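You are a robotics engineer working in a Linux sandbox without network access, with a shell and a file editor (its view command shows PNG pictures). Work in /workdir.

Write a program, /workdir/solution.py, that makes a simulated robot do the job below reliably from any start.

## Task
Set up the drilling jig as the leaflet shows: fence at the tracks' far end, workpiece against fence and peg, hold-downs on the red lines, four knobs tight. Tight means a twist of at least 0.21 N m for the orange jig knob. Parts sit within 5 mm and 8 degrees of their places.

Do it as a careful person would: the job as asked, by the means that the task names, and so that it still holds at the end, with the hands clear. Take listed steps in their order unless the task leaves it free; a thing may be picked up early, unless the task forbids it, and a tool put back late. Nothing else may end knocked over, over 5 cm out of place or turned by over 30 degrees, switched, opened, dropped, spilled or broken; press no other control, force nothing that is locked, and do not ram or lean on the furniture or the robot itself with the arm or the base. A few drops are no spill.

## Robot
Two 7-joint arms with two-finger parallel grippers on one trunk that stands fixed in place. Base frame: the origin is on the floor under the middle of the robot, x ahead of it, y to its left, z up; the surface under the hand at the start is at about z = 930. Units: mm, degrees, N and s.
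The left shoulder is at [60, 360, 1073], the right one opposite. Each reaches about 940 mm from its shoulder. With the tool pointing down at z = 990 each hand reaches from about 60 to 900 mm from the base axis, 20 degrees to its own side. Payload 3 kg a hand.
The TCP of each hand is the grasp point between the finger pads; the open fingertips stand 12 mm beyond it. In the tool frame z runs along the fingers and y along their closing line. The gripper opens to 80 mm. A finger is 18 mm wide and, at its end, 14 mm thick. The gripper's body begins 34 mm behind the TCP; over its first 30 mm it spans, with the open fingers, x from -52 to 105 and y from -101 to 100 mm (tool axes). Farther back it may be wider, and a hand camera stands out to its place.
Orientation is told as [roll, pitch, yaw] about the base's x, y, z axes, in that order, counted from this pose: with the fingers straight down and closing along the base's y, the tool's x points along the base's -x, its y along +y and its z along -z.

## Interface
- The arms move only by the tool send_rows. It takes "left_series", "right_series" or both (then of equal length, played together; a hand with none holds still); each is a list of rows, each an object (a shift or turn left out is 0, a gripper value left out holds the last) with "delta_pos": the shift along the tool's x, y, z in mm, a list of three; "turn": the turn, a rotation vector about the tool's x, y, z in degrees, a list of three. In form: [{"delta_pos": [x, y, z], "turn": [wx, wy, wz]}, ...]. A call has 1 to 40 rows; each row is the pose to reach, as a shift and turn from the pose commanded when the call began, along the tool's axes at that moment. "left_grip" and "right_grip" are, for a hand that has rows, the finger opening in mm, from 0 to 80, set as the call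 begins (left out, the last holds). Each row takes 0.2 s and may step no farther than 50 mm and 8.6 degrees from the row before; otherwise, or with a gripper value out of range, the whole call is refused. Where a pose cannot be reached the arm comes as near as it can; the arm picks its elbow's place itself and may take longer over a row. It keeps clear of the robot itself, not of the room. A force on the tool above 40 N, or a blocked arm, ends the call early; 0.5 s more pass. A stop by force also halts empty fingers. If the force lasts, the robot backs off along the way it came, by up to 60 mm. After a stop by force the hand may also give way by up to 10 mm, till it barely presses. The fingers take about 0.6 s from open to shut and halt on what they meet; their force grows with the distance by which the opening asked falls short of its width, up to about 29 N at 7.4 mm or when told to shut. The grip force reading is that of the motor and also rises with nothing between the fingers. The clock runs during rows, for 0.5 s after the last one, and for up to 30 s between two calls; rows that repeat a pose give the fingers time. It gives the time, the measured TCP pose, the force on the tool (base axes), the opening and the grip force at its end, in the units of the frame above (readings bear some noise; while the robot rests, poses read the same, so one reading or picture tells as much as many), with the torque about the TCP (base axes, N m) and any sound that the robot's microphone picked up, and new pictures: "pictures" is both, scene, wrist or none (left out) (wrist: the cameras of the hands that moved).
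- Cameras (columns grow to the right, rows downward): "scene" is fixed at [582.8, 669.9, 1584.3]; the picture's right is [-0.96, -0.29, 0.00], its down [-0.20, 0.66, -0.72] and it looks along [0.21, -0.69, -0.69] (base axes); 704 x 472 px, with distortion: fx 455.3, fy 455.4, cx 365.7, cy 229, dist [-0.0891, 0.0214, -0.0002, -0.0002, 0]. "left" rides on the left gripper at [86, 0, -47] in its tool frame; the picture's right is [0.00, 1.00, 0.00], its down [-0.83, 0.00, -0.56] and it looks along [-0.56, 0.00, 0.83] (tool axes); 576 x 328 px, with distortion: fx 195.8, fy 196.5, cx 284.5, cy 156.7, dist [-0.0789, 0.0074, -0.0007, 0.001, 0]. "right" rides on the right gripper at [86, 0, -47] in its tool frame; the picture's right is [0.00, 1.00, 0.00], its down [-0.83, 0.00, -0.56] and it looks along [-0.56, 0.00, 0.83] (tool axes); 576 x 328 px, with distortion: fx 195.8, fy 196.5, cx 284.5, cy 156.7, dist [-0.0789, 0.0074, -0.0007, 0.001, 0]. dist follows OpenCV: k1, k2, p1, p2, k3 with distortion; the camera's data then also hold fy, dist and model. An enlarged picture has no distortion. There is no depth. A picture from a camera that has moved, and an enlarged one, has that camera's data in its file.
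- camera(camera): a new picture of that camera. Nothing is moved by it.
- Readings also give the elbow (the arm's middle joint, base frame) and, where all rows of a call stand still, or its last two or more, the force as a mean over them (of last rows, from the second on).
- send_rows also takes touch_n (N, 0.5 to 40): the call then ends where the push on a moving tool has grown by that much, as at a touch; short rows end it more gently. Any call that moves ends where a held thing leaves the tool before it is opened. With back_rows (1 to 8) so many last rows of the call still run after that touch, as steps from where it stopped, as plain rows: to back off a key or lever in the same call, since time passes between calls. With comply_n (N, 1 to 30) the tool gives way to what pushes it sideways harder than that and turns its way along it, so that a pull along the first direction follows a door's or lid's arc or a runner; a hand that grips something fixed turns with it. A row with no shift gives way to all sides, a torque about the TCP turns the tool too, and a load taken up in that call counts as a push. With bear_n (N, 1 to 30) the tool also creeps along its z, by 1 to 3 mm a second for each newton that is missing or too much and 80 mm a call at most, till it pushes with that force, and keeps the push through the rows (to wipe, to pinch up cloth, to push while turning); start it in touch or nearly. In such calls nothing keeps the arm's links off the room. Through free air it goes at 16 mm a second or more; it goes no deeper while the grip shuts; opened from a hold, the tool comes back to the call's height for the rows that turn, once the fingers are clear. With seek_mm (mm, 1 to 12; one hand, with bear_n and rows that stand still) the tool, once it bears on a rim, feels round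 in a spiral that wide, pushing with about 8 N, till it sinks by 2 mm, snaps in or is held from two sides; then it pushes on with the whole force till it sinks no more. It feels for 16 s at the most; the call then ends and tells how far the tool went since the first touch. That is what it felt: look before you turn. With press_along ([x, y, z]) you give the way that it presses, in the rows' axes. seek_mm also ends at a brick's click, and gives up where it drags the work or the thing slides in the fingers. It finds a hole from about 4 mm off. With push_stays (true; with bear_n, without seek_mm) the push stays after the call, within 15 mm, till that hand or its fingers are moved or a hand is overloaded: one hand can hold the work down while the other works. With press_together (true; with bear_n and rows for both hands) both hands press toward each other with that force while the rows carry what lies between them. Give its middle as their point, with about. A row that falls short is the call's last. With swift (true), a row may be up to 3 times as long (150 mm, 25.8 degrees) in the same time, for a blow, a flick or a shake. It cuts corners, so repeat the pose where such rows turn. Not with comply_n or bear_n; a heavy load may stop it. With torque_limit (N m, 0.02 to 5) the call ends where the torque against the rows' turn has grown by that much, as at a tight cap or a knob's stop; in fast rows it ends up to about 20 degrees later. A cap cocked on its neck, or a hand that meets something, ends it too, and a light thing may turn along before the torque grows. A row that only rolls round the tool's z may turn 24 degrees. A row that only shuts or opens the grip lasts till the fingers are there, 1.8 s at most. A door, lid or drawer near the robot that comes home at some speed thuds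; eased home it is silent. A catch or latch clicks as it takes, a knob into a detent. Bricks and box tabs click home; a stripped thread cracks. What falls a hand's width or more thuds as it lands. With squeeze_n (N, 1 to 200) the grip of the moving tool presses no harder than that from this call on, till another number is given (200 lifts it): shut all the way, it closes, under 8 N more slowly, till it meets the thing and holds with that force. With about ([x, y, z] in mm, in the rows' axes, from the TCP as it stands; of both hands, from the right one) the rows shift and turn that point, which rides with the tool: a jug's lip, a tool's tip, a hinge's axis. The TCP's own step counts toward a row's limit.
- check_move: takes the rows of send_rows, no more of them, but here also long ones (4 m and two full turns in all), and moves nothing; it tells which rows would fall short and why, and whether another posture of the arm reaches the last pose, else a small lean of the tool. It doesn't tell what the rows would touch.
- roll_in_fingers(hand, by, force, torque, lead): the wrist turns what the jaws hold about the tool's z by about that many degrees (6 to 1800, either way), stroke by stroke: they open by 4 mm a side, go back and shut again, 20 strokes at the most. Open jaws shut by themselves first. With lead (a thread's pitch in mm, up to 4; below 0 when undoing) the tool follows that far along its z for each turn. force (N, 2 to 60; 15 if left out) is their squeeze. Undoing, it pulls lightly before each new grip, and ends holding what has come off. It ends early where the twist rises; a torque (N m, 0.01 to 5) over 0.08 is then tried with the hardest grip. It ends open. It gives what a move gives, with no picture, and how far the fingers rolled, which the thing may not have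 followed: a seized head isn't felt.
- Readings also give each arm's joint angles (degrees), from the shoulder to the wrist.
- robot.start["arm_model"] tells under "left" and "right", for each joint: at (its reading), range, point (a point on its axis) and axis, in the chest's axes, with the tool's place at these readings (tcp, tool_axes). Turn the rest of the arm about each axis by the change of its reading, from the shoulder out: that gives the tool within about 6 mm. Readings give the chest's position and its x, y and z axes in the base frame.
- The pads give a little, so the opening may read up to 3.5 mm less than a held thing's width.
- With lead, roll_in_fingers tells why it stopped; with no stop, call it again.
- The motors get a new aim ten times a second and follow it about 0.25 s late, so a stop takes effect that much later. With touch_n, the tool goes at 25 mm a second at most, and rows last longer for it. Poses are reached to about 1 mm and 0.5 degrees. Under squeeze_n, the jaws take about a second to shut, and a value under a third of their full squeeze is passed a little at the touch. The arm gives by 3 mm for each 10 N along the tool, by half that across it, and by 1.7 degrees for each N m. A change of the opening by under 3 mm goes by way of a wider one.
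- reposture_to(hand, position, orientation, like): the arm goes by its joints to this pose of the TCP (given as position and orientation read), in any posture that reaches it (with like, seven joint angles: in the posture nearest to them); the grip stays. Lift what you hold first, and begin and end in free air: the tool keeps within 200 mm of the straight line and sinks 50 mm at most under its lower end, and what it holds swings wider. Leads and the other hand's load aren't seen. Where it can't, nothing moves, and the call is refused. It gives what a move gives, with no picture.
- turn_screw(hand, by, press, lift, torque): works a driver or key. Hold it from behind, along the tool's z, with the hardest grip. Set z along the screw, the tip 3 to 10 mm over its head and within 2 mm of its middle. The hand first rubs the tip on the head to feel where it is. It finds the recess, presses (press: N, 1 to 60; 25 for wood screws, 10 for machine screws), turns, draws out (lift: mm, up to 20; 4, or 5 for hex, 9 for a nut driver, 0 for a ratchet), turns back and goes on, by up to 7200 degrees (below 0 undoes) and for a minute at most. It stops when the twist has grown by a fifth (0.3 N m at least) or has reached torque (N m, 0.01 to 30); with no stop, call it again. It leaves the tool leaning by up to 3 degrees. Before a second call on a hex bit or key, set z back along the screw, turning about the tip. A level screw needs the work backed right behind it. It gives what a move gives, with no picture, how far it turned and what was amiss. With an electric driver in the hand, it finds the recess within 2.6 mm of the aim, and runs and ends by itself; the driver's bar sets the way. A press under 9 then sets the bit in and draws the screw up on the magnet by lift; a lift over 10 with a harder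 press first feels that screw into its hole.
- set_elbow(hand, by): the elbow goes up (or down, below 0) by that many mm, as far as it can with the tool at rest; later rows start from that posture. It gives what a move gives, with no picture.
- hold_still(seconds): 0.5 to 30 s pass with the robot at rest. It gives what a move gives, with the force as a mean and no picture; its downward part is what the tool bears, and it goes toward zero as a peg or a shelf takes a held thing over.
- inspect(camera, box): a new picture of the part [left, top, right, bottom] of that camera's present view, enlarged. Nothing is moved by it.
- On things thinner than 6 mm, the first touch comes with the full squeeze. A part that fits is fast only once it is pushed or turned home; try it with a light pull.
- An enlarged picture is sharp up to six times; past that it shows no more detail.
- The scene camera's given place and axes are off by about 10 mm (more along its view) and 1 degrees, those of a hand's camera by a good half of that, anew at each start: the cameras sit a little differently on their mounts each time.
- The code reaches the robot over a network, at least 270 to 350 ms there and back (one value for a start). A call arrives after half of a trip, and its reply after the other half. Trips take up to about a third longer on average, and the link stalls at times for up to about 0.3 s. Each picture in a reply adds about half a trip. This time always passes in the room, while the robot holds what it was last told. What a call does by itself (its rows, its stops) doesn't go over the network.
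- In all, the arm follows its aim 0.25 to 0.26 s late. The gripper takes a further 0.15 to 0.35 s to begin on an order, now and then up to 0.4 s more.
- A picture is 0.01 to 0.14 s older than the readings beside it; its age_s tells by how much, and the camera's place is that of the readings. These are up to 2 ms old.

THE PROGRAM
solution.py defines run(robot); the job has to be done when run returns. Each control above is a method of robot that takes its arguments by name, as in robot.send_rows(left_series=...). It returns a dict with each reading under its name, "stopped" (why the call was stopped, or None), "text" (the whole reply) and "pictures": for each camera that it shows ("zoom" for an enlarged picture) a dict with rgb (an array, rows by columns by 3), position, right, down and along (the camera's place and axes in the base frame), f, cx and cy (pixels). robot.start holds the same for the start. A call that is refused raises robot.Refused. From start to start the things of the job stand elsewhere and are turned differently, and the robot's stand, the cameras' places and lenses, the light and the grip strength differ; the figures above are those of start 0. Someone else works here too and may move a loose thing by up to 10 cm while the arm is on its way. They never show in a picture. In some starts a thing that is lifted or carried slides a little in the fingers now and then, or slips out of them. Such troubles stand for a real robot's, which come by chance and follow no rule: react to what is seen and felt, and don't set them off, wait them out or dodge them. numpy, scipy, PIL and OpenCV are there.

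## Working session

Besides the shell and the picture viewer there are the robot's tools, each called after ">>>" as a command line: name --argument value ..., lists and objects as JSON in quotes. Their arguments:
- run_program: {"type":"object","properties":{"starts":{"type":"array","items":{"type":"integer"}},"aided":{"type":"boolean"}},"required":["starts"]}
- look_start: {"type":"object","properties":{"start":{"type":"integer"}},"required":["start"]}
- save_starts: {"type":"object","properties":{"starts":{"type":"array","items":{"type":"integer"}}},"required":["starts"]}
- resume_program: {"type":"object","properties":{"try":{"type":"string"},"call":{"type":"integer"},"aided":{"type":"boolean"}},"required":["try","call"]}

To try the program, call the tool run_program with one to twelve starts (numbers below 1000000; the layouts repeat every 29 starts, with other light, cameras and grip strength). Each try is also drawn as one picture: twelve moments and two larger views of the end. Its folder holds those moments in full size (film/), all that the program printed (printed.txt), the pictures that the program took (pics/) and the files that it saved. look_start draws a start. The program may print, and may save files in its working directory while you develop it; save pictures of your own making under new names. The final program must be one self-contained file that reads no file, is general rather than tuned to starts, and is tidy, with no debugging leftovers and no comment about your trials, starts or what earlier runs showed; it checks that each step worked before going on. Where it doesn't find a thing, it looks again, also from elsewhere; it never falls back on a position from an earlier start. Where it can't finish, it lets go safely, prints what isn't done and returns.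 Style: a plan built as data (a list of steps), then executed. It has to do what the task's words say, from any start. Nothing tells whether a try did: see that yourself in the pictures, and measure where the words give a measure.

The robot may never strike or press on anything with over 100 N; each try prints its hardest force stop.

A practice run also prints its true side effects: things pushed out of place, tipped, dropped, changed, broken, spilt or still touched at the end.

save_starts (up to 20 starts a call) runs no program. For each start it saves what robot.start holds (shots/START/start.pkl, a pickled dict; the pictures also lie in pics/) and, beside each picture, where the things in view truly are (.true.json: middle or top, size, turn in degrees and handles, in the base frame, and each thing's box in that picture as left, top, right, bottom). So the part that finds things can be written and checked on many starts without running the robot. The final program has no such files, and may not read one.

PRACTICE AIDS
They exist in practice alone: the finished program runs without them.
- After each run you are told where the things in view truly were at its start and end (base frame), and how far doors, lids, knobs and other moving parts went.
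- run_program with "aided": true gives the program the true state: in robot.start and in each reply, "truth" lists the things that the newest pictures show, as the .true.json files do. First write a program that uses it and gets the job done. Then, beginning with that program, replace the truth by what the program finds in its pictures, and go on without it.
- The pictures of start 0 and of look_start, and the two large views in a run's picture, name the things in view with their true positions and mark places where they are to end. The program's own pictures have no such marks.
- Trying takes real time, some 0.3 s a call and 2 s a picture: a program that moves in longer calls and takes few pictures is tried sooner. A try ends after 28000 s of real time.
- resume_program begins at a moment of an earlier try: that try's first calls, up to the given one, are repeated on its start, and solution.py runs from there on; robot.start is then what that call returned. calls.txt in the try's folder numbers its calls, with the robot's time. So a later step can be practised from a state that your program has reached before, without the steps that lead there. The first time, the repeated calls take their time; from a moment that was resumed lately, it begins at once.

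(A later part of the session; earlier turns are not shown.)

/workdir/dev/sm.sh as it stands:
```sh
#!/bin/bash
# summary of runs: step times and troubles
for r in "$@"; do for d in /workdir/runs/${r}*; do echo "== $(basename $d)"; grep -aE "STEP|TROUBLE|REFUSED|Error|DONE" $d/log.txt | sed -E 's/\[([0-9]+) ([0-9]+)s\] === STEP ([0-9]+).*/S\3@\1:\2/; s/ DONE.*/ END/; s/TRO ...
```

```bash
cd /workdir; cat src/h_skills.py src/j_run.py
```

```text
# ---------------------------------------------------------------- taking, setting down and pushing

# Where to try next if a part stands on a rim: along the pads, and along their closing line.
NUDGES = [(0, 0), (1.2, 0), (-1.2, 0), (0, 0), (0, 1.2), (0, -1.2), (2.4, 0), (-2.4, 0),
          (1.6, 1.6), (-1.6, -1.6), (1.6, -1.6), (-1.6, 1.6)]


def opening(ground, tool, width):
    """How far the fingers open round a part: less where there is little room."""
    gaps = width + np.linspace(PLAY, LEAST_PLAY, 4)
    return gaps[np.r_[np.isfinite(ground.crowding(np.array([tool] * 3), gaps[:3] + 2)), True].argmax()]


def close_on(hand, tool, width):
    """Lower the open fingers round something and shut them."""
    gap = hand.gap
    if hand.slide(tool, 4, touch_n=5):
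        raise Trouble('the fingers met something on the way down')
    hand.settle(tool, 1)
    hand.set_fingers(0)
    if abs(hand.gap + 1 - width) > 3.2:
        hand.set_fingers(gap)
        raise Trouble('the fingers did not find the part')


def pick(cell, thing, move):
    hand, tool = move.hand, move.start @ move.grip
    cell.go(hand, shift(HOVER * Z) @ tool, opening(cell.ground(thing), tool, move.width))
    cell.confirm(thing, hand)
    close_on(hand, squared_up(thing) @ move.grip, move.width)
    x, _, z, _, pitch, _ = difference(hand.at, squared_up(thing) @ move.grip)
    hand.source = hand.at
    hand.load, hand.held = thing, shift(x, 0, z) @ turn(pitch * Y) @ inverse(move.grip)


def comes_up(hand, touch=9):
    """Lift the load a little; False if something holds it."""
    return not hand.slide(shift(6 * Z) @ hand.aim, 1.5, touch_n=touch)


def release(cell, hand):
    gap = opening(cell.ground(), hand.at, hand.gap + 1)
    hand.load.pose, hand.load.views = hand.at @ hand.held, []
    hand.load = None
    hand.set_fingers(gap)


def line_up(cell, hand, goal, nudge=(0, 0)):
    """Bring the load to a pose in free air, allowing for how it now sits in the fingers."""
    above = shift(8 * Z) @ goal @ inverse(hand.held)
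    if distance(hand.aim, above)[0] > 20:
        cell.go(hand, hand.within_reach(above))
    cell.check_load(hand)
    tool = goal @ inverse(hand.held)
    tool = shift(nudge[0] * np.cross(tool[:3, 1], Z) + nudge[1] * tool[:3, 1]) @ tool
    if not np.isfinite(cell.ground().crowding(tool[None], np.array([hand.gap]))[0] + hand.strain(shift(-5 * Z) @ tool)):
        raise Trouble(f'the {hand.load.kind} has slid too far in the fingers')
    hand.slide(tool, 4)
    hand.settle(tool)


def lower(hand, depth, touch):
    """Feel the load down by up to depth mm and a little more; gives how much of the depth is left."""
    start = hand.at[2, 3]
    hand.slide(shift(-(depth + 3) * Z) @ hand.aim, 1 if depth < 30 else 1.25, touch_n=touch)
    return hand.at[2, 3] - start + depth


def set_down(cell, hand, goal):
    line_up(cell, hand, shift(4 * Z) @ goal)
    lower(hand, 4, 2.5)
    release(cell, hand)


def put_back(cell, hand):
    """Set the load down where it was taken from; if it is held fast, let go of it."""
    if comes_up(hand):
        tool = squared_up(hand.load) @ inverse(hand.held)
        if not np.isfinite(hand.costs(cell.ground(), tool[None], hand.gap + LEAST_PLAY)[0]):
            tool = hand.source
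        cell.go(hand, hand.within_reach(shift(15 * Z) @ tool))
        lower(hand, 13, 2.5)
    release(cell, hand)


def take(cell, thing, seats, regrips, guess):
    """Look closely at a thing from where a guessed move would take it, then plan again and grip it; gives the move."""
    if not cell.relocate(thing, guess.hand, guess.start @ guess.grip):
        raise Trouble(f'the {thing.kind} is no longer where it lay')
    move = first_possible(cell, moves(cell, thing, seats, regrips))
    pick(cell, thing, move)
    return move


def set_aside(cell, thing):
    """Put a loose thing down in the clear beside the table; False if there is no way to."""
    grips = handling(thing.kind)
    poses = grips.lay_bys(cell.board[1], cell.ground(thing), thing.middle)

    def seats(ground):
        return poses, grips.efforts(cell.hands.values(), ground, poses) + lean_of(np.array(poses))[:, None, None] / 20

    for guess in moves(cell, thing, seats, 0)[:1] if poses else []:
        move = take(cell, thing, seats, 0, guess)
        if not comes_up(move.hand):
            raise Trouble(f'the {thing.kind} does not come up')
        set_down(cell, move.hand, move.goal)
        return True
    return False


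def slip_over(cell, hand, goal, rise, touch):
    """Lower the load into or over its place, feeling round if it stands on a rim."""
    for nudge in NUDGES:
        line_up(cell, hand, shift(rise * Z) @ goal, nudge)
        left = lower(hand, rise, touch)
        if left < 2.5:
            return
        hand.slide(shift((rise - left + 2) * Z) @ hand.aim, 4)
    raise Trouble(f'the {hand.load.kind} does not go down into its place')


def pusher(cell, thing, point, way, travel, twists):
    """The hand and the pose in which its shut fingertips meet a thing over a point at its foot; None without room."""
    ground, aside, top = cell.ground(thing), np.cross(Z, way), apply(thing.pose, thing.shape.corners)[:, 2].max()
    tools, rises = [], []
    for twist, forward, sideways, rise in grid(twists, (0, 10, 20, 30, 40), span(30, 15), (2.6, 7, 12)):
        tool = turn(sideways * way - forward * aside) @ turn((heading(way) + twist) * Z) @ DOWN
        tool[2, 3] = point[2] + rise - apply(tool, FINGERS)[:, 2].min()
        tips = apply(tool, FINGERS)
        tips = tips[tips[:, 2] < top]
        if len(tips):
            lead = tips[tips @ way > (tips @ way).max() - 1.5]
            tools.append(shift((point - lead.mean(0) + way / 2) * (1, 1, 0)) @ tool)
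            rises.append(lead[:, 2].min() - point[2])
    tools, options = np.array(tools), []
    path = np.array([shift(along * way) @ tools for along in np.linspace(-9, travel + 2, 6)])
    for hand in cell.hands.values():
        costs = hand.costs(ground, path, 0).max(0) + hand.costs(cell.ground(), path[0], 0) / 4 + np.array(rises) / 3
        options.append((costs.min() + 2 * hand.parked, hand, tools[costs.argmin()]))
    cost, hand, tool = min(options, key=lambda option: option[0])
    return (hand, tool) if np.isfinite(cost) else None


def push(cell, thing, point, way, travel, to_stop=False, twists=(0, 90, 180, 270)):
    """Push a thing by travel mm, or on till it stops; False if there is no room for the hand."""
    hand, tool = pusher(cell, thing, point, way, travel, twists) or (None, None)
    if hand is None:
        return False
    start = shift(-9 * way) @ tool
    cell.go(hand, hand.within_reach(shift(12 * Z) @ start), 0)
    if hand.slide(start, 3, touch_n=4):
        raise Trouble('the fingers met something on the way down')
    hand.settle(start, 1.2)
    if not hand.slide(shift((travel - 4) * way) @ tool, 4, touch_n=5):
        hand.slide(shift((travel + 3 * to_stop) * way) @ tool, .5, touch_n=3)
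    thing.pose, thing.views = shift(max((place_of(hand.at) - place_of(tool)) @ way, 0) * way) @ thing.pose, []
    hand.slide(shift(4 * (Z - way)) @ hand.aim, 3)
    return True


def make_room(cell, thing):
    """Push a thing that the fingers can't get round to where they can; False if there is no way."""
    ground = cell.ground(thing)
    points = apply(thing.pose, thing.shape.edges[:, 0])
    middle, along = points.mean(0), heading(np.linalg.svd((points - points.mean(0))[:, :2], full_matrices=False)[2][0])
    for travel, angle in grid((30, 45, 70, 100), (0, 180, 90, 270)):
        way, aside = turn((along + angle) * Z)[:3, :2].T
        free = ground.above(points + np.linspace(4, travel, 12)[:, None, None] * way, -1).min() > -2
        if free and can_be_taken(cell, thing, ground, shift(travel * way) @ thing.pose):
            back = ((points - middle) @ way)[abs((points - middle) @ aside) < 10].min()
            if push(cell, thing, np.r_[(middle + back * way)[:2], points[:, 2].min()], way, travel):
                return True
    return False


# ---------------------------------------------------------------- the plan

@dataclass
class Step:
    name: str
    job: type
    kind: str
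    place: tuple        # the part's foot in the table's frame
    yaw: float = 0
    over: tuple = ()    # the bolts that it goes over
    against: str = ''


PLAN = [
    Step('parts behind the table', ClearJob, 'table', (0, 0, 0)),
    Step('stop peg', PegJob, 'peg', (*PEG_HOLE, -PEG_DEPTH)),
    Step('left fence bolt', BoltJob, 'bolt', (FAR_END, TRACK_Y, TRACK_FLOOR)),
    Step('right fence bolt', BoltJob, 'bolt', (FAR_END, -TRACK_Y, TRACK_FLOOR)),
    Step('table within reach', TableJob, 'table', (-50, 0, 0), against='stop peg'),
    Step('parts still behind the table', ClearJob, 'table', (0, 0, 0)),
    Step('fence', FenceJob, 'fence', (FAR_END, 0, 0), over=('left fence bolt', 'right fence bolt')),
    Step('right fence knob', KnobJob, 'knob', (FAR_END, -TRACK_Y, CLAMP_HEIGHT), over=('right fence bolt',)),
    Step('left fence knob', KnobJob, 'knob', (FAR_END, TRACK_Y, CLAMP_HEIGHT), over=('left fence bolt',)),
    Step('table back in its place', TableJob, 'table', (0, 0, 0), against='stop peg'),
    Step('left clamp bolt', BoltJob, 'bolt', (RED_LINE, TRACK_Y, TRACK_FLOOR)),
    Step('right clamp bolt', BoltJob, 'bolt', (RED_LINE, -TRACK_Y, TRACK_FLOOR)),
    Step('workpiece', WorkJob, 'work', (32.5, .3, 0), against='fence'),
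    Step('left hold-down', HoldDownJob, 'hold', (RED_LINE, TRACK_Y, 0), -90, over=('left clamp bolt',)),
    Step('right hold-down', HoldDownJob, 'hold', (RED_LINE, -TRACK_Y, 0), 90, over=('right clamp bolt',)),
    Step('right clamp knob', KnobJob, 'knob', (RED_LINE, -TRACK_Y, CLAMP_HEIGHT), over=('right clamp bolt',)),
    Step('left clamp knob', KnobJob, 'knob', (RED_LINE, TRACK_Y, CLAMP_HEIGHT), over=('left clamp bolt',))]
ATTEMPTS = 8


def empty_hands(cell):
    for hand in cell.hands.values():
        if hand.load and hand.gap > 3:
            try:
                put_back(cell, hand)
            except Trouble as trouble:
                print(f'putting back: {trouble}')
        if hand.load:
            hand.load.pose = shift((place_of(hand.source) + place_of(hand.at)) / 2)
            cell.forget(hand.load)
            hand.load = None


def park(cell):
    for hand in cell.hands.values():
        hand.travel(cell.ground(), hand.rest)


def recover(cell, thorough):
    """Empty the hands and look for what has gone missing; if that didn't help, start the arms and the table afresh."""
    empty_hands(cell)
    if thorough:
        park(cell)
        for hand in cell.hands.values():
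            hand.straighten()
        cell.find_table()
    cell.survey([kind for kind in KINDS if cell.missing(kind)], cell.last_lost)


def persist(cell, name, action):
    """Do something till it works."""
    for attempt in range(ATTEMPTS):
        try:
            if attempt and cell.calibrated:
                recover(cell, attempt % 2 == 0)
            return action()
        except (Trouble, cell.refusal) as trouble:
            print(f'{name}: {trouble}')
    raise Trouble(f'{name} failed {ATTEMPTS} times')


def run(robot):
    cell, undone = Cell(robot), list(PLAN)
    try:
        persist(cell, 'calibration', cell.calibrate_cameras)
        persist(cell, 'survey', cell.survey)
        while undone:
            persist(cell, undone[0].name, undone[0].job(cell, undone[0]).do)
            undone.pop(0)
    except Trouble as trouble:
        print(f'giving up: {trouble}')
    for tidy in (empty_hands, park):
        try:
            tidy(cell)
        except (Trouble, robot.Refused) as trouble:
            print(f'at the end: {trouble}')
    print('not done: ' + ', '.join(step.name for step in undone) if undone else 'the jig is set up')
```

```bash
cd /workdir; cat src/i_jobs.py
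```

```text
# ---------------------------------------------------------------- the jobs

class Job:
    """How one kind of part goes into the jig: where to, how it is seated, and what finishes it."""
    rise = 0    # how high over its seat the part comes in
    touch = 4   # the push at which lowering stops

    def __init__(self, cell, step):
        self.cell, self.step = cell, step

    @property
    def thing(self):
        return self.cell.fitted[self.step.name]

    @property
    def target(self):
        return self.cell.table @ shift(self.step.place) @ turn(self.step.yaw * Z)

    @property
    def way(self):
        """The direction of the tracks."""
        return self.cell.table[:3, 0]

    @property
    def error(self):
        """How far the part's foot is from its place, in the table's axes."""
        return place_of(inverse(self.cell.table) @ self.thing.pose) - self.step.place

    def do(self):
        if self.step.name not in self.cell.fitted:
            for thing in self.cell.loose(*set(KINDS) - {self.step.kind}):
                if self.cell.on_table(thing):
                    set_aside(self.cell, thing)
            self.aim()
            self.bring_in(*self.choose())
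        self.finish()

    def aim(self):
        """Measure what the part goes onto."""
        for name in self.step.over:
            self.cell.measure(self.cell.fitted[name])
        if not self.step.over:
            self.cell.refit_table(self.cell.view_of(place_of(self.goals()[0]) * (1, 1, 0) + self.cell.table[2, 3] * Z, 200))

    def choose(self):
        """The loose part to bring in and the first move for it: one that is in the way, else the easiest."""
        def rank(thing):
            direct = moves(self.cell, thing, self.seats, 0)
            return not self.cell.on_table(thing, 85), direct[0].cost if direct else np.inf

        for _ in range(4):
            for thing in sorted(self.cell.loose(self.step.kind), key=rank):
                for move in moves(self.cell, thing, self.seats, 3)[:1]:
                    return thing, move
            if not any(self.free(thing) for thing in self.cell.loose(self.step.kind)):
                break
        raise Trouble(f'there is no {self.step.kind} that can be taken')

    def free(self, thing):
        """Make room round a thing, or else at its goal; False if there is nothing to be done."""
        cell, place = self.cell, place_of(self.goals()[0])
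        if not can_be_taken(cell, thing, cell.ground(thing)):
            if not cell.relocate(thing) or can_be_taken(cell, thing, cell.ground(thing)) or make_room(cell, thing):
                return True
            place = thing.middle
        spans = {other: np.linalg.norm(other.middle - place) for other in cell.loose(*KINDS) if other is not thing}
        return any(set_aside(cell, other) for other in sorted(spans, key=spans.get) if spans[other] < 140)

    def bring_in(self, thing, move):
        """Take a part and seat it in the jig, with new grips on the way where needed."""
        cell = self.cell
        for _ in range(6):
            move = take(cell, thing, self.seats, 3, move)
            if not comes_up(move.hand):
                release(cell, move.hand)
                if np.linalg.norm((place_of(thing.pose) - place_of(self.target))[:2]) > 6:
                    raise Trouble(f'the {thing.kind} does not come up')
                return self.adopt(thing)
            if move.final:
                return self.put_in(thing, move)
            set_down(cell, move.hand, move.goal)
            move = next(iter(moves(cell, thing, self.seats, 3)), move)
        raise Trouble(f'the {thing.kind} does not come to lie as needed')

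    def put_in(self, thing, move):
        """Seat the load and let go. If it slips out right there, it may have fallen into place."""
        hand = move.hand
        try:
            self.seat(hand, move.goal)
        except Trouble:
            if hand.gap > 3 or np.linalg.norm(place_of(hand.at @ hand.held) - place_of(move.goal)) > self.rise + 30:
                raise
        release(self.cell, hand)
        self.adopt(thing)

    def adopt(self, thing):
        """Count a thing as in the jig, where it stands upright and at its place's height."""
        x, y, z = place_of(thing.pose)
        thing.pose = shift(x, y, self.seat_height(z)) @ turn(heading(thing.pose[:, 0]) * Z)
        self.cell.fitted[self.step.name] = thing

    def seat_height(self, felt):
        return self.target[2, 3]

    def check(self):
        if not self.cell.measure(self.thing):
            self.cell.forget(self.thing)
            raise Trouble('it is not where it was put')

    def over_bolts(self):
        """The target, moved to where its bolts really stand."""
        tips = np.array([place_of(self.cell.fitted[name].pose) for name in self.step.over])
        yaw = (heading(tips[-1] - tips[0]) - heading(self.target[:, 1]) + 90) % 180 - 90 if len(tips) > 1 else 0
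        return shift((tips.mean(0) - place_of(self.target)) * (1, 1, 0)) @ self.target @ turn(yaw * Z)

    def goals(self):
        return [self.over_bolts() @ turn(yaw * Z) for yaw in (0, 180)]

    def efforts(self, ground, poses):
        grips = handling(self.step.kind)
        return np.where(grips.final, grips.efforts(self.cell.hands.values(), ground, poses, self.rise), np.inf)

    def seats(self, ground):
        return self.goals(), self.efforts(ground, self.goals())

    def seat(self, hand, goal):
        """Slip the part over its bolts, and take them along the tracks if they stand off their places."""
        slip_over(self.cell, hand, goal, self.rise, self.touch)
        ahead = (place_of(self.target) - place_of(hand.at @ hand.held)) @ self.way
        if self.step.over and abs(ahead) > 1.5:
            hand.slide(shift(ahead * self.way) @ hand.aim, .5, touch_n=4)

    def finish(self):
        self.check()
        askew = (heading(self.thing.pose[:, 0]) - heading(self.target[:, 0]) + 90) % 180 - 90
        if np.linalg.norm(self.error[:2]) > 3.5 or (abs(askew) > 5 and self.step.over):
            self.cell.fitted.pop(self.step.name)
            raise Trouble('it sits off its place')


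class PegJob(Job):
    rise, touch = PEG_DEPTH + 3, 6

    def goals(self):
        ends = np.eye(4), turn(180 * X, about=KINDS['peg'].shape.middle)
        return [self.target @ turn(yaw * Z) @ end for yaw in range(0, 360, 30) for end in ends]


class BoltJob(Job):
    """The head is fed into the track's open end, let go, and pushed along."""
    rise = 10
    OUTSIDE, INSIDE = TRACK_ENTRY - BOLT_HEAD - 5, -90

    def goals(self):
        entry = self.cell.table @ shift(self.OUTSIDE, self.step.place[1], TRACK_FLOOR + 2.5)
        return [entry @ turn(yaw * Z) for yaw in (0, 180)]

    def seats(self, ground):
        goals = self.goals()
        inside = [shift((self.INSIDE - self.OUTSIDE) * self.way - 2.5 * Z) @ goal for goal in goals]
        blocked = ground.above(apply(goals[0], KINDS['bolt'].shape.corners), 2).min() < 1
        return goals, np.maximum(self.efforts(ground, goals), self.efforts(ground, inside)) + (np.inf if blocked else 0)

    def seat(self, hand, goal):
        for nudge in (0, 0, 1.2, -1.2, 2.4, -2.4):
            line_up(self.cell, hand, shift(nudge * np.cross(Z, self.way)) @ goal)
            outside = hand.aim
            hand.slide(shift((self.INSIDE - self.OUTSIDE) * self.way) @ outside, 1.5, touch_n=6)
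            if (place_of(hand.at) - place_of(outside)) @ self.way > 2 * BOLT_HEAD + 3:
                lower(hand, 2.5, 2)
                return
            hand.slide(outside, 3)
        raise Trouble('the bolt does not enter the track')

    def check(self):
        """Measure the bolt; if it isn't where it should be, look along the whole track."""
        if self.cell.measure(self.thing):
            return
        for x in range(-90, int(self.step.place[0]) + 30, 60):
            self.thing.pose = self.cell.table @ shift(x, *self.step.place[1:])
            if self.cell.measure(self.thing, 33):
                return
        self.cell.forget(self.thing)
        raise Trouble('it is not in the track')

    def finish(self):
        for _ in range(5):
            self.check()
            ahead = -self.error[0]
            if abs(ahead) < 1.5:
                return
            way = np.sign(ahead) * self.way
            point = place_of(self.thing.pose) - 3.9 * way - TRACK_FLOOR * Z
            if not push(self.cell, self.thing, point, way, abs(ahead), self.step.place[0] == FAR_END, (0, 180)):
                break
        raise Trouble('the bolt does not slide to its place')


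class FenceJob(Job):
    rise, touch = BOLT_LENGTH + TRACK_FLOOR + 4, 2.5


class WorkJob(Job):
    """Set down with room for the fingers, then pushed against the fence and the peg."""
    rise = 4
    HALF = np.array([28, 65])

    def goals(self):
        return [self.target @ shift(-34, -3, 0) @ turn(yaw * Z) for yaw in (0, 180)]

    def finish(self):
        way, aside = self.target[:3, :2].T
        for _ in range(6):
            self.check()
            corners = apply(inverse(self.target) @ self.thing.pose, self.thing.shape.corners)
            fence = apply(inverse(self.target), place_of(self.cell.fitted[self.step.against].pose)[None])[0, 0] - 25
            (x, y, _), low = corners.mean(0), corners.min(0)
            to_fence, to_peg = fence - self.HALF[0] - x, -self.HALF[1] - low[1]
            if to_peg < -1.5:
                point, direction, travel = (x, y + self.HALF[1], 0), -aside, 3 - to_peg
            elif fence - 2 * self.HALF[0] - low[0] > 1.2:
                point, direction, travel = (x - self.HALF[0], y, 0), way, to_fence
            elif to_peg > .8:
                point, direction, travel = (x + 6, low[1], 0), aside, to_peg
            else:
                return
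            if not push(self.cell, self.thing, apply(self.target, np.array([point]))[0], direction, travel, to_peg >= -1.5):
                break
        raise Trouble('the workpiece does not lie against fence and peg')


class HoldDownJob(Job):
    rise = BOLT_LENGTH + TRACK_FLOOR - 20 + 4

    def goals(self):
        return [self.over_bolts()]


class KnobJob(Job):
    """Started on its bolt by the hand that brings it, then turned down stroke by stroke."""
    rise = 10
    WIDTH, TIGHT = 30.8, .45        # TIGHT is read while turning; about half of it stays
    STROKES = {240: 0, 180: 1, 120: 3, 60: 9}    # degrees, and what the slower turning costs

    def goals(self):
        return [self.over_bolts() @ turn(-yaw * Z) for yaw in range(0, 360, 15)]

    def turning(self, efforts, stroke):
        """The efforts of turning clockwise by stroke degrees from each goal."""
        return np.max([np.roll(efforts, -k, 0) for k in range(stroke // 15 + 1)], 0)

    def seats(self, ground):
        return self.goals(), self.turning(self.efforts(ground, self.goals()), 90)

    def seat_height(self, felt):
        return max(felt, self.target[2, 3])

    def wind(self, hand, axis, degrees, step, lead=PITCH, **options):
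        """Turn the hand clockwise round an upright axis, sinking with the thread."""
        angles = np.linspace(0, degrees, int(np.ceil(abs(degrees) / step)) + 1)
        poses = [shift(-lead * angle / 360 * Z) @ turn(-angle * Z, axis) @ hand.aim for angle in angles]
        return hand.follow(poses, swift=step > 8, **options)

    def seat(self, hand, goal):
        """Set the knob on the bolt's tip, turn it, and pull to feel that the thread has taken."""
        for nudge in NUDGES:
            line_up(self.cell, hand, shift(self.rise * Z) @ goal, nudge)
            lower(hand, 4, 2.5)
            self.wind(hand, place_of(hand.at @ hand.held), 90, 8)
            low = hand.aim
            if not comes_up(hand, 3.5):
                hand.slide(low, 2)
                return
        raise Trouble('the knob does not take on the thread')

    def best_stroke(self):
        """The hand, its pose at a stroke's start, and the stroke's length."""
        grips, hands = handling('knob'), list(self.cell.hands.values())
        poses = [self.thing.pose @ turn(-yaw * Z) for yaw in range(0, 360, 15)]
        efforts = grips.efforts(hands, self.cell.ground(self.thing), [shift(-6 * Z) @ pose for pose in poses], 12, PLAY)
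        efforts += np.where(grips.final, grips.costs, np.inf)
        costs = np.array([self.turning(efforts, stroke + 15)[0] + cost for stroke, cost in self.STROKES.items()])
        if not np.isfinite(costs.min()):
            raise Trouble('there is no room to turn the knob')
        stroke, hand, grip = np.unravel_index(costs.argmin(), costs.shape)
        return hands[hand], self.thing.pose @ grips.tools[grip], list(self.STROKES)[stroke]

    def finish(self):
        self.check()
        knob, seat = self.thing, self.target[2, 3]
        knob.pose = shift(np.clip(-self.error[0], -.8, .8) * self.way) @ knob.pose
        hand, tool, stroke = self.best_stroke()
        self.cell.go(hand, hand.within_reach(shift(HOVER * Z) @ tool), self.WIDTH + PLAY)
        close_on(hand, tool, self.WIDTH)
        try:
            self.tighten(hand, self.turn_down(hand, stroke))
        finally:
            hand.set_fingers(self.WIDTH + PLAY)
        knob.pose = shift((seat - knob.pose[2, 3]) * Z) @ knob.pose

    def turn_down(self, hand, stroke):
        """Turn till the knob resists, which it must do at its seat and not before; gives what is left of the stroke."""
        knob, start = self.thing, heading(hand.at[:, 1])
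        for _ in range(2700 // stroke):
            height = knob.pose[2, 3] - self.target[2, 3]
            lead = PITCH * (height > 0)
            if self.wind(hand, place_of(knob.pose), stroke, 17, lead, gap=0, torque_limit=.15):
                if height > 3:
                    raise Trouble('the knob is stiff before it is down')
                return stroke + 30 - (start - heading(hand.at[:, 1]) + 30) % 360
            if hand.gap < self.WIDTH - 5:
                break
            knob.pose = shift(-lead * stroke / 360 * Z) @ knob.pose
            self.wind(hand, place_of(knob.pose), -stroke, 24, 0, gap=self.WIDTH + PLAY)
        self.cell.forget(knob)
        raise Trouble('the knob is not on its thread')

    def tighten(self, hand, room):
        """Turn on in small steps till the twist is high enough, or so high that the knob's lobes spread the fingers."""
        axis, twists, gaps = place_of(self.thing.pose), [], []
        for _ in range(20):
            if room < 0:
                self.wind(hand, axis, -60, 24, 0, gap=self.WIDTH + PLAY)
                hand.set_fingers(0)
                room += 60
            self.wind(hand, axis, 6, 3, 0)
            room -= 6
            twists.append(hand.moment[2])
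            gaps.append(hand.gap)
            if len(twists) > 2 and np.mean(twists[-3:]) > self.TIGHT * (.6 if hand.gap > min(gaps) + .7 else 1):
                return
        raise Trouble('the knob does not get tight')


class ClearJob(Job):
    """What lies behind the table is fetched before the fence and its knobs would shut it in."""

    def do(self):
        cell = self.cell
        row = [step.job(cell, step) for step in PLAN if step.place[0] == FAR_END]
        built = [(KINDS[job.step.kind].shape, job.target) for job in row]
        for thing in cell.loose('bolt', 'knob', 'hold'):
            if not can_be_taken(cell, thing, Ground(cell.base, [(TABLE, cell.table), *built])):
                set_aside(cell, thing)


class TableJob(Job):
    """Where the fence's place is out of reach, the table is drawn nearer by its peg, and put back later."""

    def is_needed(self):
        if any(self.step.place):
            fence = FenceJob(self.cell, next(step for step in PLAN if step.kind == 'fence'))
            self.cell.table_drawn |= not np.isfinite(fence.seats(self.cell.ground())[1]).any()
        return self.cell.table_drawn

    def do(self):
        cell, peg = self.cell, self.cell.fitted[self.step.against]
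        wanted = apply(cell.board[1], np.array([(*PEG_HOLE, 0)]) + self.step.place)[0]
        for _ in range(4 * self.is_needed()):
            cell.measure(peg)
            offset = (wanted - place_of(peg.pose)) * (1, 1, 0)
            if np.linalg.norm(offset) < 3:
                return
            goal = shift(offset) @ peg.pose
            strains = np.array([[hand.strain(goal @ handling('peg').tools) for hand in cell.hands.values()]])
            move = first_possible(cell, moves(cell, peg, lambda ground: ([goal], strains), 0))
            hand = move.hand
            pick(cell, peg, move)
            hand.load = None
            try:
                hand.slide(shift(1.02 * offset) @ hand.aim, 3, touch_n=34)
            finally:
                hand.set_fingers(move.width + PLAY)
                cell.move_table(shift((place_of(hand.at) - place_of(hand.source)) * (1, 1, 0)) @ cell.table)
            cell.find_table()
```

```bash
cd /workdir; cat src/d_room.py src/b_parts.py; dev/sm.sh 022
```

```text
# ---------------------------------------------------------------- room for the hand

def skin(block, step):
    """Points on the faces of a box."""
    low, high = block.min(0), block.max(0)
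    points = grid(*(np.linspace(a, b, int(np.ceil((b - a) / step)) + 1) for a, b in zip(low, high)))
    return points[((points == low) | (points == high)).any(1)]


FINGERS = np.concatenate([skin(block, 8) for block in gripper_shape(0).blocks[1:]])
FINGER_SIDES = np.repeat([1, -1], len(FINGERS) // 2)
BODY = np.concatenate([skin(np.array(box, float), step) for box, step in (
    ([(-28, -101, -94), (28, 101, -34)], 15), ([(-52, -17, -82), (-30, 17, -46)], 17),
    ([(30, -16, -71), (97, 16, -39)], 17), ([(97, -16, -75), (111, 16, -56)], 17),
    ([(-45, -45, -207), (45, 45, -100)], 30))])


def finger_points(tools, gaps):
    return apply(tools, FINGERS) + (np.multiply.outer(gaps, FINGER_SIDES) / 2)[..., None] * tools[..., None, :3, 1]


def board_shape():
    """The parts board with its two holders, in the table's frame."""
    shape = Shape().block(rectangle(-150, 210, -375, 375), BENCH, BOARD)
    shape.block(rectangle(70, 110, 275, 315), BOARD, BOARD + 16)
    return shape.block(rectangle(50, 170, -214, -200), BOARD, BOARD + 20)


def bounds(table):
    """Where the hand must not go: the leaflet behind the board and the bench's ends."""
    ends = Shape().block(rectangle(-300, 400, 625, 900), BENCH, 250).block(rectangle(-300, 400, -900, -625), BENCH, 250)
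    leaflet = Shape().block(rectangle(0, 200, -380, 400), 0, 330)
    return [(ends, table), (leaflet, table @ shift(238, 0, BENCH) @ turn(20 * Y))]


def on_bench(point):
    return point[0] < 232 and abs(point[1]) < 615


class Ground:
    """The height of everything on the bench, in cells of 1 mm of the base frame."""
    CORNER, SIZE = np.array([300, -760]), np.array([880, 1520])

    def __init__(self, base, pieces):
        self.heights = {0: np.broadcast_to(base, self.SIZE).astype(np.float32, order='C')}
        for shape, pose in pieces:
            for block, planes in zip(shape.blocks, shape.planes):
                self.add(self.cells(apply(pose, block)), planes[:, :3] @ pose[:3, :3].T, planes[:, 3], place_of(pose))

    def cells(self, points):
        return np.clip(np.rint(points[..., :2] - self.CORNER).astype(int), 0, self.SIZE - 1)

    def add(self, cells, normals, limits, origin):
        (x0, y0), (x1, y1) = cells.min(0), cells.max(0) + 1
        x, y = np.ogrid[x0:x1, y0:y1]
        top, bottom = np.inf, -np.inf
        for nx, ny, nz, limit in np.unique(np.c_[normals, limits + normals @ origin], axis=0):
            z = (limit - nx * (x + self.CORNER[0]) - ny * (y + self.CORNER[1])) / (nz if abs(nz) > 1e-6 else 1e-6)
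            top, bottom = (np.minimum(top, z), bottom) if nz >= -1e-6 else (top, np.maximum(bottom, z))
        patch = self.heights[0][x0:x1, y0:y1]
        np.maximum(patch, top, out=patch, where=top >= bottom)

    def grown(self, reach):
        """The highest ground within reach mm of each cell; for a negative reach the lowest."""
        if reach not in self.heights:
            kernel = cv2.getStructuringElement(cv2.MORPH_RECT if reach % 2 == 0 else cv2.MORPH_CROSS, (3, 3))
            spread = cv2.dilate if reach > 0 else cv2.erode
            self.heights[reach] = spread(self.grown(reach - np.sign(reach)), kernel)
        return self.heights[reach]

    def above(self, points, reach=0):
        """How high points are over the ground within reach mm of them."""
        cells = self.cells(points)
        return points[..., 2] - self.grown(reach)[cells[..., 0], cells[..., 1]]

    def levels(self, centre, radius):
        """The heights of the larger flat surfaces round a place."""
        near = centre + grid(span(radius, 3), span(radius, 3), [0])
        heights, counts = np.unique((near[:, 2] - self.above(near)).round(1), return_counts=True)
        return heights[counts >= min(.08 * len(near), counts.max())][:3]

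    def gap(self, shape, pose):
        """How far a shape floats over the ground or, below 0, is sunk into it."""
        points = apply(pose, shape.edges[:, 0])
        return max(self.above(points, 3).min(), 0) + min(self.above(points, -3).min(), 0)

    def hit(self, eye, ray, height):
        """Where a ray from the eye first comes within that height of the ground."""
        points = eye + np.outer(np.arange(30, 700, 2), unit(ray))
        low = self.above(points, -2) < height
        return points[low.argmax()] if low.any() else None

    def crowding(self, tools, gaps):
        """What open-fingered tool poses cost for lack of room; infinite where the hand would touch."""
        costs = np.full(len(tools), np.inf)
        rough = np.flatnonzero(self.above(apply(tools, np.r_[FINGERS[::12], BODY[::12]])).min(-1) > 0)
        for rows in np.array_split(rough, len(rough) // 400 + 1):
            fingers, body = finger_points(tools[rows], gaps[rows]), apply(tools[rows], BODY)
            fits, roomy = ((self.above(fingers, side).min(-1) > low) & (self.above(body, side + 3).min(-1) > low + 3)
                           for side, low in ((2, 1), (7, 2.2)))
            costs[rows] = np.where(roomy, 0, np.where(fits, 4, np.inf))
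        return costs


# ---------------------------------------------------------------- the jig's measures
# The table's frame lies in the middle of its top, x along the tracks toward their far end.
# A part's frame lies in the middle of its foot, z up as it stands in the jig.

# A material's hues (red against green, green against blue) beside the table top's: from, to, width.
HUES = dict(blue=((-.22, -.38), (-.8, -1.1), .2), orange=((.47, .36), (.72, 1.1), .11), red=((.55, .08), (.8, .2), .14),
            cherry=((.28, .14), (.37, .22), .07), walnut=((.15, .03), (.22, .09), .05),
            steel=((-.075, -.125), (-.035, -.11), .035))
TONES = [None, *HUES]
BENCH, BOARD, TRACK_FLOOR = -48, -36, -10.5
TRACK_Y, TRACK_ENTRY, TRACK_END, RED_LINE = 100, -120, 97.5, 20
PEG_HOLE, PEG_DEPTH = (48, 73.3), 20
BOLT_LENGTH, BOLT_HEAD, PITCH, CLAMP_HEIGHT = 49, 12, 1.25, 32
FAR_END = TRACK_END - BOLT_HEAD


def table_shape():
    shape = Shape(pitch=6).prism(rectangle(-120, 120, -150, 150), BOARD, 0)
    shape.ring(circle(8.4, *PEG_HOLE, 12), 0, Z, rim=0)
    for y in (TRACK_Y, -TRACK_Y):
        shape.stripe((TRACK_ENTRY + 2, y, 0), (TRACK_END - 2, y, 0), 13, 'blue')
        for side in (1, -1):
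            shape.stripe((RED_LINE, y + side * 15, .2), (RED_LINE, y + side * 47, .2), 1.28, 'red')
            shape.line((TRACK_END, y + side * 7, 0), (TRACK_END, y + side * 13, 0), Z, X, tone='blue')
    return shape


def knob_shape():
    star = circle(lambda a: 15.6 - 1.75 * np.cos(6 * a), corners=72)
    cores = [star[np.add.outer([k, k + 24, k + 48], [-3, -1, 1, 3]).ravel()] for k in (6, 18)]
    shape = Shape('orange', 3, .1).prism(star, 8.5, 21.9, cores).prism(circle(10), 0, 8.5)
    return shape.ring(circle(4.7, corners=12), 21.9, Z, rim=0).ring(circle(4.4, corners=12), 0, -Z, rim=0)


def bolt_shape():
    head = np.array([(12, -6.6), (12, 6.6), (9.1, 9.5), (-9.1, 9.5), (-12, 6.6), (-12, -6.6), (-9.1, -9.5), (9.1, -9.5)])
    shape = Shape(None, 2.5, .15).prism(head, 0, 5.9).prism(circle(3.88, corners=16), 5.9, BOLT_LENGTH - 1, lid=False)
    return shape.ring(circle(3.15, corners=16), BOLT_LENGTH + .1, Z)


def hold_down_shape():
    shape = Shape('blue', 3, .1).prism(rectangle(-32, 49.8, -12, 12), 19.8, 31.7)
    shape.prism(rectangle(-32, -20.3, -12, 12), .2, 19.8)
    return shape.ring(circle(5.05, corners=12), 31.7, Z, rim=0).ring(circle(5.05, corners=12), 19.8, -Z, rim=0)


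def fence_shape():
    shape = Shape('walnut', 6, .3).prism(rectangle(-25, 25, -140, 140), 0, 32)
    for y, (z, face) in itertools.product((TRACK_Y, -TRACK_Y), ((32, Z), (0, -Z))):
        shape.ring(circle(5.2, 0, y, 12), z, face, rim=0)
    return shape


def table_markings():
    """The table's sides, tracks and red lines, which have the colours of parts."""
    shape = Shape()
    for side in (1, -1):
        shape.block(rectangle(-120, 120, side * 150 - .5, side * 150 + .5), BOARD, 0)
        shape.block(rectangle(side * 120 - .5, side * 120 + .5, -150, 150), BOARD, 0)
        shape.block(rectangle(TRACK_ENTRY, TRACK_END, side * TRACK_Y - 13, side * TRACK_Y + 13), -1, 0)
        shape.block(rectangle(RED_LINE - 1.3, RED_LINE + 1.3, side * TRACK_Y - 48, side * TRACK_Y + 48), -1, 0)
    return shape


TABLE, MARKINGS = table_shape(), table_markings()


@dataclass
class Kind:
    shape: Shape
    tone: str
    count: int
    rests: list        # (how it can lie, the yaws worth trying)
    doubt: float = .12  # how much better a leaning pose must fit than a flat one

    @property
    def size(self):
        return np.linalg.norm(np.ptp(self.shape.corners, axis=0))


def lying(vector, period, step):
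    return turn(np.array(vector, float)), np.arange(0, period, step)


KINDS = dict(
    fence=Kind(fence_shape(), 'walnut', 1, [lying(0 * Z, 180, 3)]),
    work=Kind(Shape('cherry', 5, .4).prism(rectangle(-28, 28, -65, 65), 0, 20), 'cherry', 1, [lying(0 * Z, 180, 5)]),
    hold=Kind(hold_down_shape(), 'blue', 2,
              [lying(pitch * Y, 360, 10) for pitch in (25, 12, 0, -16, -90)] +
              [lying(roll * X, 360, 10) for roll in (30, -30, 60, -60, 90, -90, 180)], .02),
    knob=Kind(knob_shape(), 'orange', 4, [lying(0 * Z, 60, 12), lying(180 * X, 60, 12), lying(90 * Y, 360, 12)]),
    peg=Kind(Shape('red', 2.5, .4).prism(circle(8), 0, 45), 'red', 1, [lying(0 * Z, 1, 1), lying(90 * Y, 180, 10)]),
    bolt=Kind(bolt_shape(), 'steel', 4, [lying(0 * Z, 180, 12), lying(98 * X, 360, 9), lying(101 * Y, 360, 9)]))


@functools.lru_cache(32)
def gripper_shape(gap):
    shape = Shape().block(rectangle(-30, 30, -101, 101), -100, -34)
    for side in (1, -1):
        for x, y0, y1, z0, z1 in ((10, 0, 15, -8, 12.5), (11, 3, 21, -21, -8), (12, 0, 28, -34, -21)):
            shape.block(rectangle(-x, x, *sorted(side * (gap / 2 + np.array([y0, y1])))), z0, z1)
    return shape
== 022_start29
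S0@76:127 S1@101:187 S2@123:237 S3@157:314 S4@193:401 S5@193:401 S6@193:401 S7@223:461 S8@326:681 S9@411:884 S10@411:884 S11@443:946 S12@476:1026 S13@529:1127 S14@570:1218 S15@610:1316 S16@664:1451 [727 1613s] END 
== 022_start30
S0@70:127 S1@70:127 S2@91:190 S3@124:271 S4@157:354 S5@157:354 S6@157:354 [184 375s] ! no hand gets at it [226 444s] ! no hand gets at it [276 540s] ! no hand gets at it [318 610s] ! no hand gets at it [368 706s] ! no hand gets at it [410 775s] ! no hand gets at it [460 869s] ! no hand gets at it [502 937s] ! no hand gets at it [502 937s] ! fence failed 8 times [502 937s] END 
== 022_start33
S0@70:119 S1@70:119 S2@91:176 S3@122:248 S4@154:328 S5@154:328 S6@154:328 S7@183:385 S8@284:598 [295 634s] ! the knob has been moved [319 689s] ! the knob is no longer where it lay S9@384:849 S10@384:849 S11@417:917 S12@449:991 S13@499:1091 S14@580:1263 S15@602:1309 S16@657:1443 [733 1639s] END 
== 022_start35
S0@73:133 S1@73:133 S2@94:190 S3@141:288 S4@172:375 S5@172:375 S6@172:375 S7@201:430 S8@303:650 S9@372:827 S10@372:827 S11@405:894 [436 975s] ! the left hand did not get there: out of reach [440 982s] ! the left hand did not get there: out of reach [441 984s] ! the left hand did not get there: out of reach [442 986s] ! the left hand did not get there: out of reach [443 987s] ! the left hand did not get there: out of reach [444 989s] ! the left hand did not get there: out of reach [445 990s] ! the left hand did not get there: out of reach [446 992s] ! the left hand did not get there: out of reach [446 992s] ! right clamp bolt failed 8 times [446 992s] END 
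== 022_start37
S0@72:131 S1@87:181 S2@109:230 S3@142:309 S4@177:391 S5@177:391 S6@177:391 S7@205:446 S8@306:666 S9@382:851 S10@382:851 S11@416:917 S12@448:992 S13@522:1136 S14@567:1234 [580 1267s] ! the fingers did not find the part S15@639:1399 S16@712:1578 [807 1820s] END 
== 022_start39
S0@70:125 S1@70:125 S2@92:181 S3@156:333 S4@193:419 S5@193:419 S6@193:419 S7@224:478 S8@328:697 [337 720s] ! the knob is no longer where it lay S9@410:909 S10@410:909 S11@460:999 S12@502:1086 S13@567:1213 S14@611:1301 [640 1389s] ! the left hand did not get there: out of reach S15@707:1524 S16@763:1658 [853 1886s] END 
== 022_start42
S0@70:122 S1@85:182 S2@121:263 S3@151:335 S4@187:422 S5@187:422 S6@187:422 [230 508s] ! there is no fence that can be taken S7@296:635 S8@397:855 S9@460:1015 S10@460:1015 S11@490:1083 S12@522:1159 [598 1307s] ! the workpiece does not lie against fence and peg [668 1442s] ! the workpiece does not lie against fence and peg [749 1621s] ! the workpiece does not lie against fence and peg S13@778:1680 S14@822:1773 S15@846:1824 S16@900:1958 [968 2127s] END 
== 022_start44
S0@70:123 S1@70:123 [101 229s] ! the peg slipped out of the fingers S2@146:341 [160 374s] ! the bolt slipped out of the fingers [268 639s] ! the bolt does not slide to its place [381 906s] ! the bolt does not slide to its place [471 1135s] ! the bolt does not slide to its place [552 1346s] ! the bolt does not slide to its place [655 1623s] ! the bolt does not slide to its place [751 1885s] ! the bolt does not slide to its place [839 2114s] ! the bolt does not slide to its place [914 2291s] ! the bolt does not slide to its place [914 2291s] ! left fence bolt failed 8 times [914 2291s] END 
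== 022_start45
S0@72:133 S1@72:133 S2@108:212 S3@143:296 S4@175:376 S5@234:481 S6@234:481 S7@263:541 [291 600s] ! there is no room to turn the knob [294 603s] ! there is no room to turn the knob S8@374:799 S9@434:947 S10@490:1039 S11@521:1111 S12@580:1258 [661 1416s] ! the workpiece does not lie against fence and peg [719 1526s] ! the workpiece does not lie against fence and peg [780 1657s] ! the workpiece does not lie against fence and peg [837 1762s] ! the workpiece does not lie against fence and peg S13@846:1782 [856 1817s] ! the fingers met something on the way down [868 1859s] ! the fingers met something on the way down S14@918:1973 [938 1991s] ! no hand gets at it S15@962:2054 S16@1030:2219 [1110 2426s] END 
== 022_start49
S0@68:118 S1@86:163 S2@108:218 S3@141:291 S4@178:376 S5@178:376 S6@178:376 [195 393s] ! no hand gets at it [211 409s] ! no hand gets at it [235 458s] ! no hand gets at it [251 474s] ! no hand gets at it [275 522s] ! no hand gets at it [291 537s] ! no hand gets at it [315 586s] ! no hand gets at it [331 601s] ! no hand gets at it [331 601s] ! fence failed 8 times [331 601s] END 
== 022_start51
S0@74:136 S1@74:136 S2@95:196 S3@127:273 S4@161:358 S5@217:463 S6@217:463 S7@245:523 [270 584s] ! there is no room to turn the knob [286 621s] ! there is no room to turn the knob [311 685s] ! there is no room to turn the knob [331 738s] ! there is no room to turn the knob [357 804s] ! there is no room to turn the knob [377 856s] ! there is no room to turn the knob [402 919s] ! there is no room to turn the knob [422 972s] ! there is no room to turn the knob [422 972s] ! right fence knob failed 8 times [422 972s] END 
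== 022_start56
S0@72:128 S1@89:166 S2@113:221 S3@151:316 S4@186:403 S5@242:512 S6@242:512 S7@278:580 [367 778s] ! the right hand did not get there: stopped in row 4 : the force on the tool passed its limit at 40 N  [389 823s] ! it is not where it was put [471 1052s] ! the right hand did not get there: out of reach [487 1074s] ! the knob is no longer where it lay [617 1441s] ! the right hand did not get there: out of reach [619 1446s] ! the right hand did not get there: out of reach [687 1705s] ! the table is not where it was [790 2048s] ! the right hand did not get there: out of reach [868 2330s] ! the table is not where it was [868 2330s] ! right fence knob failed 8 times [868 2330s] END 
```

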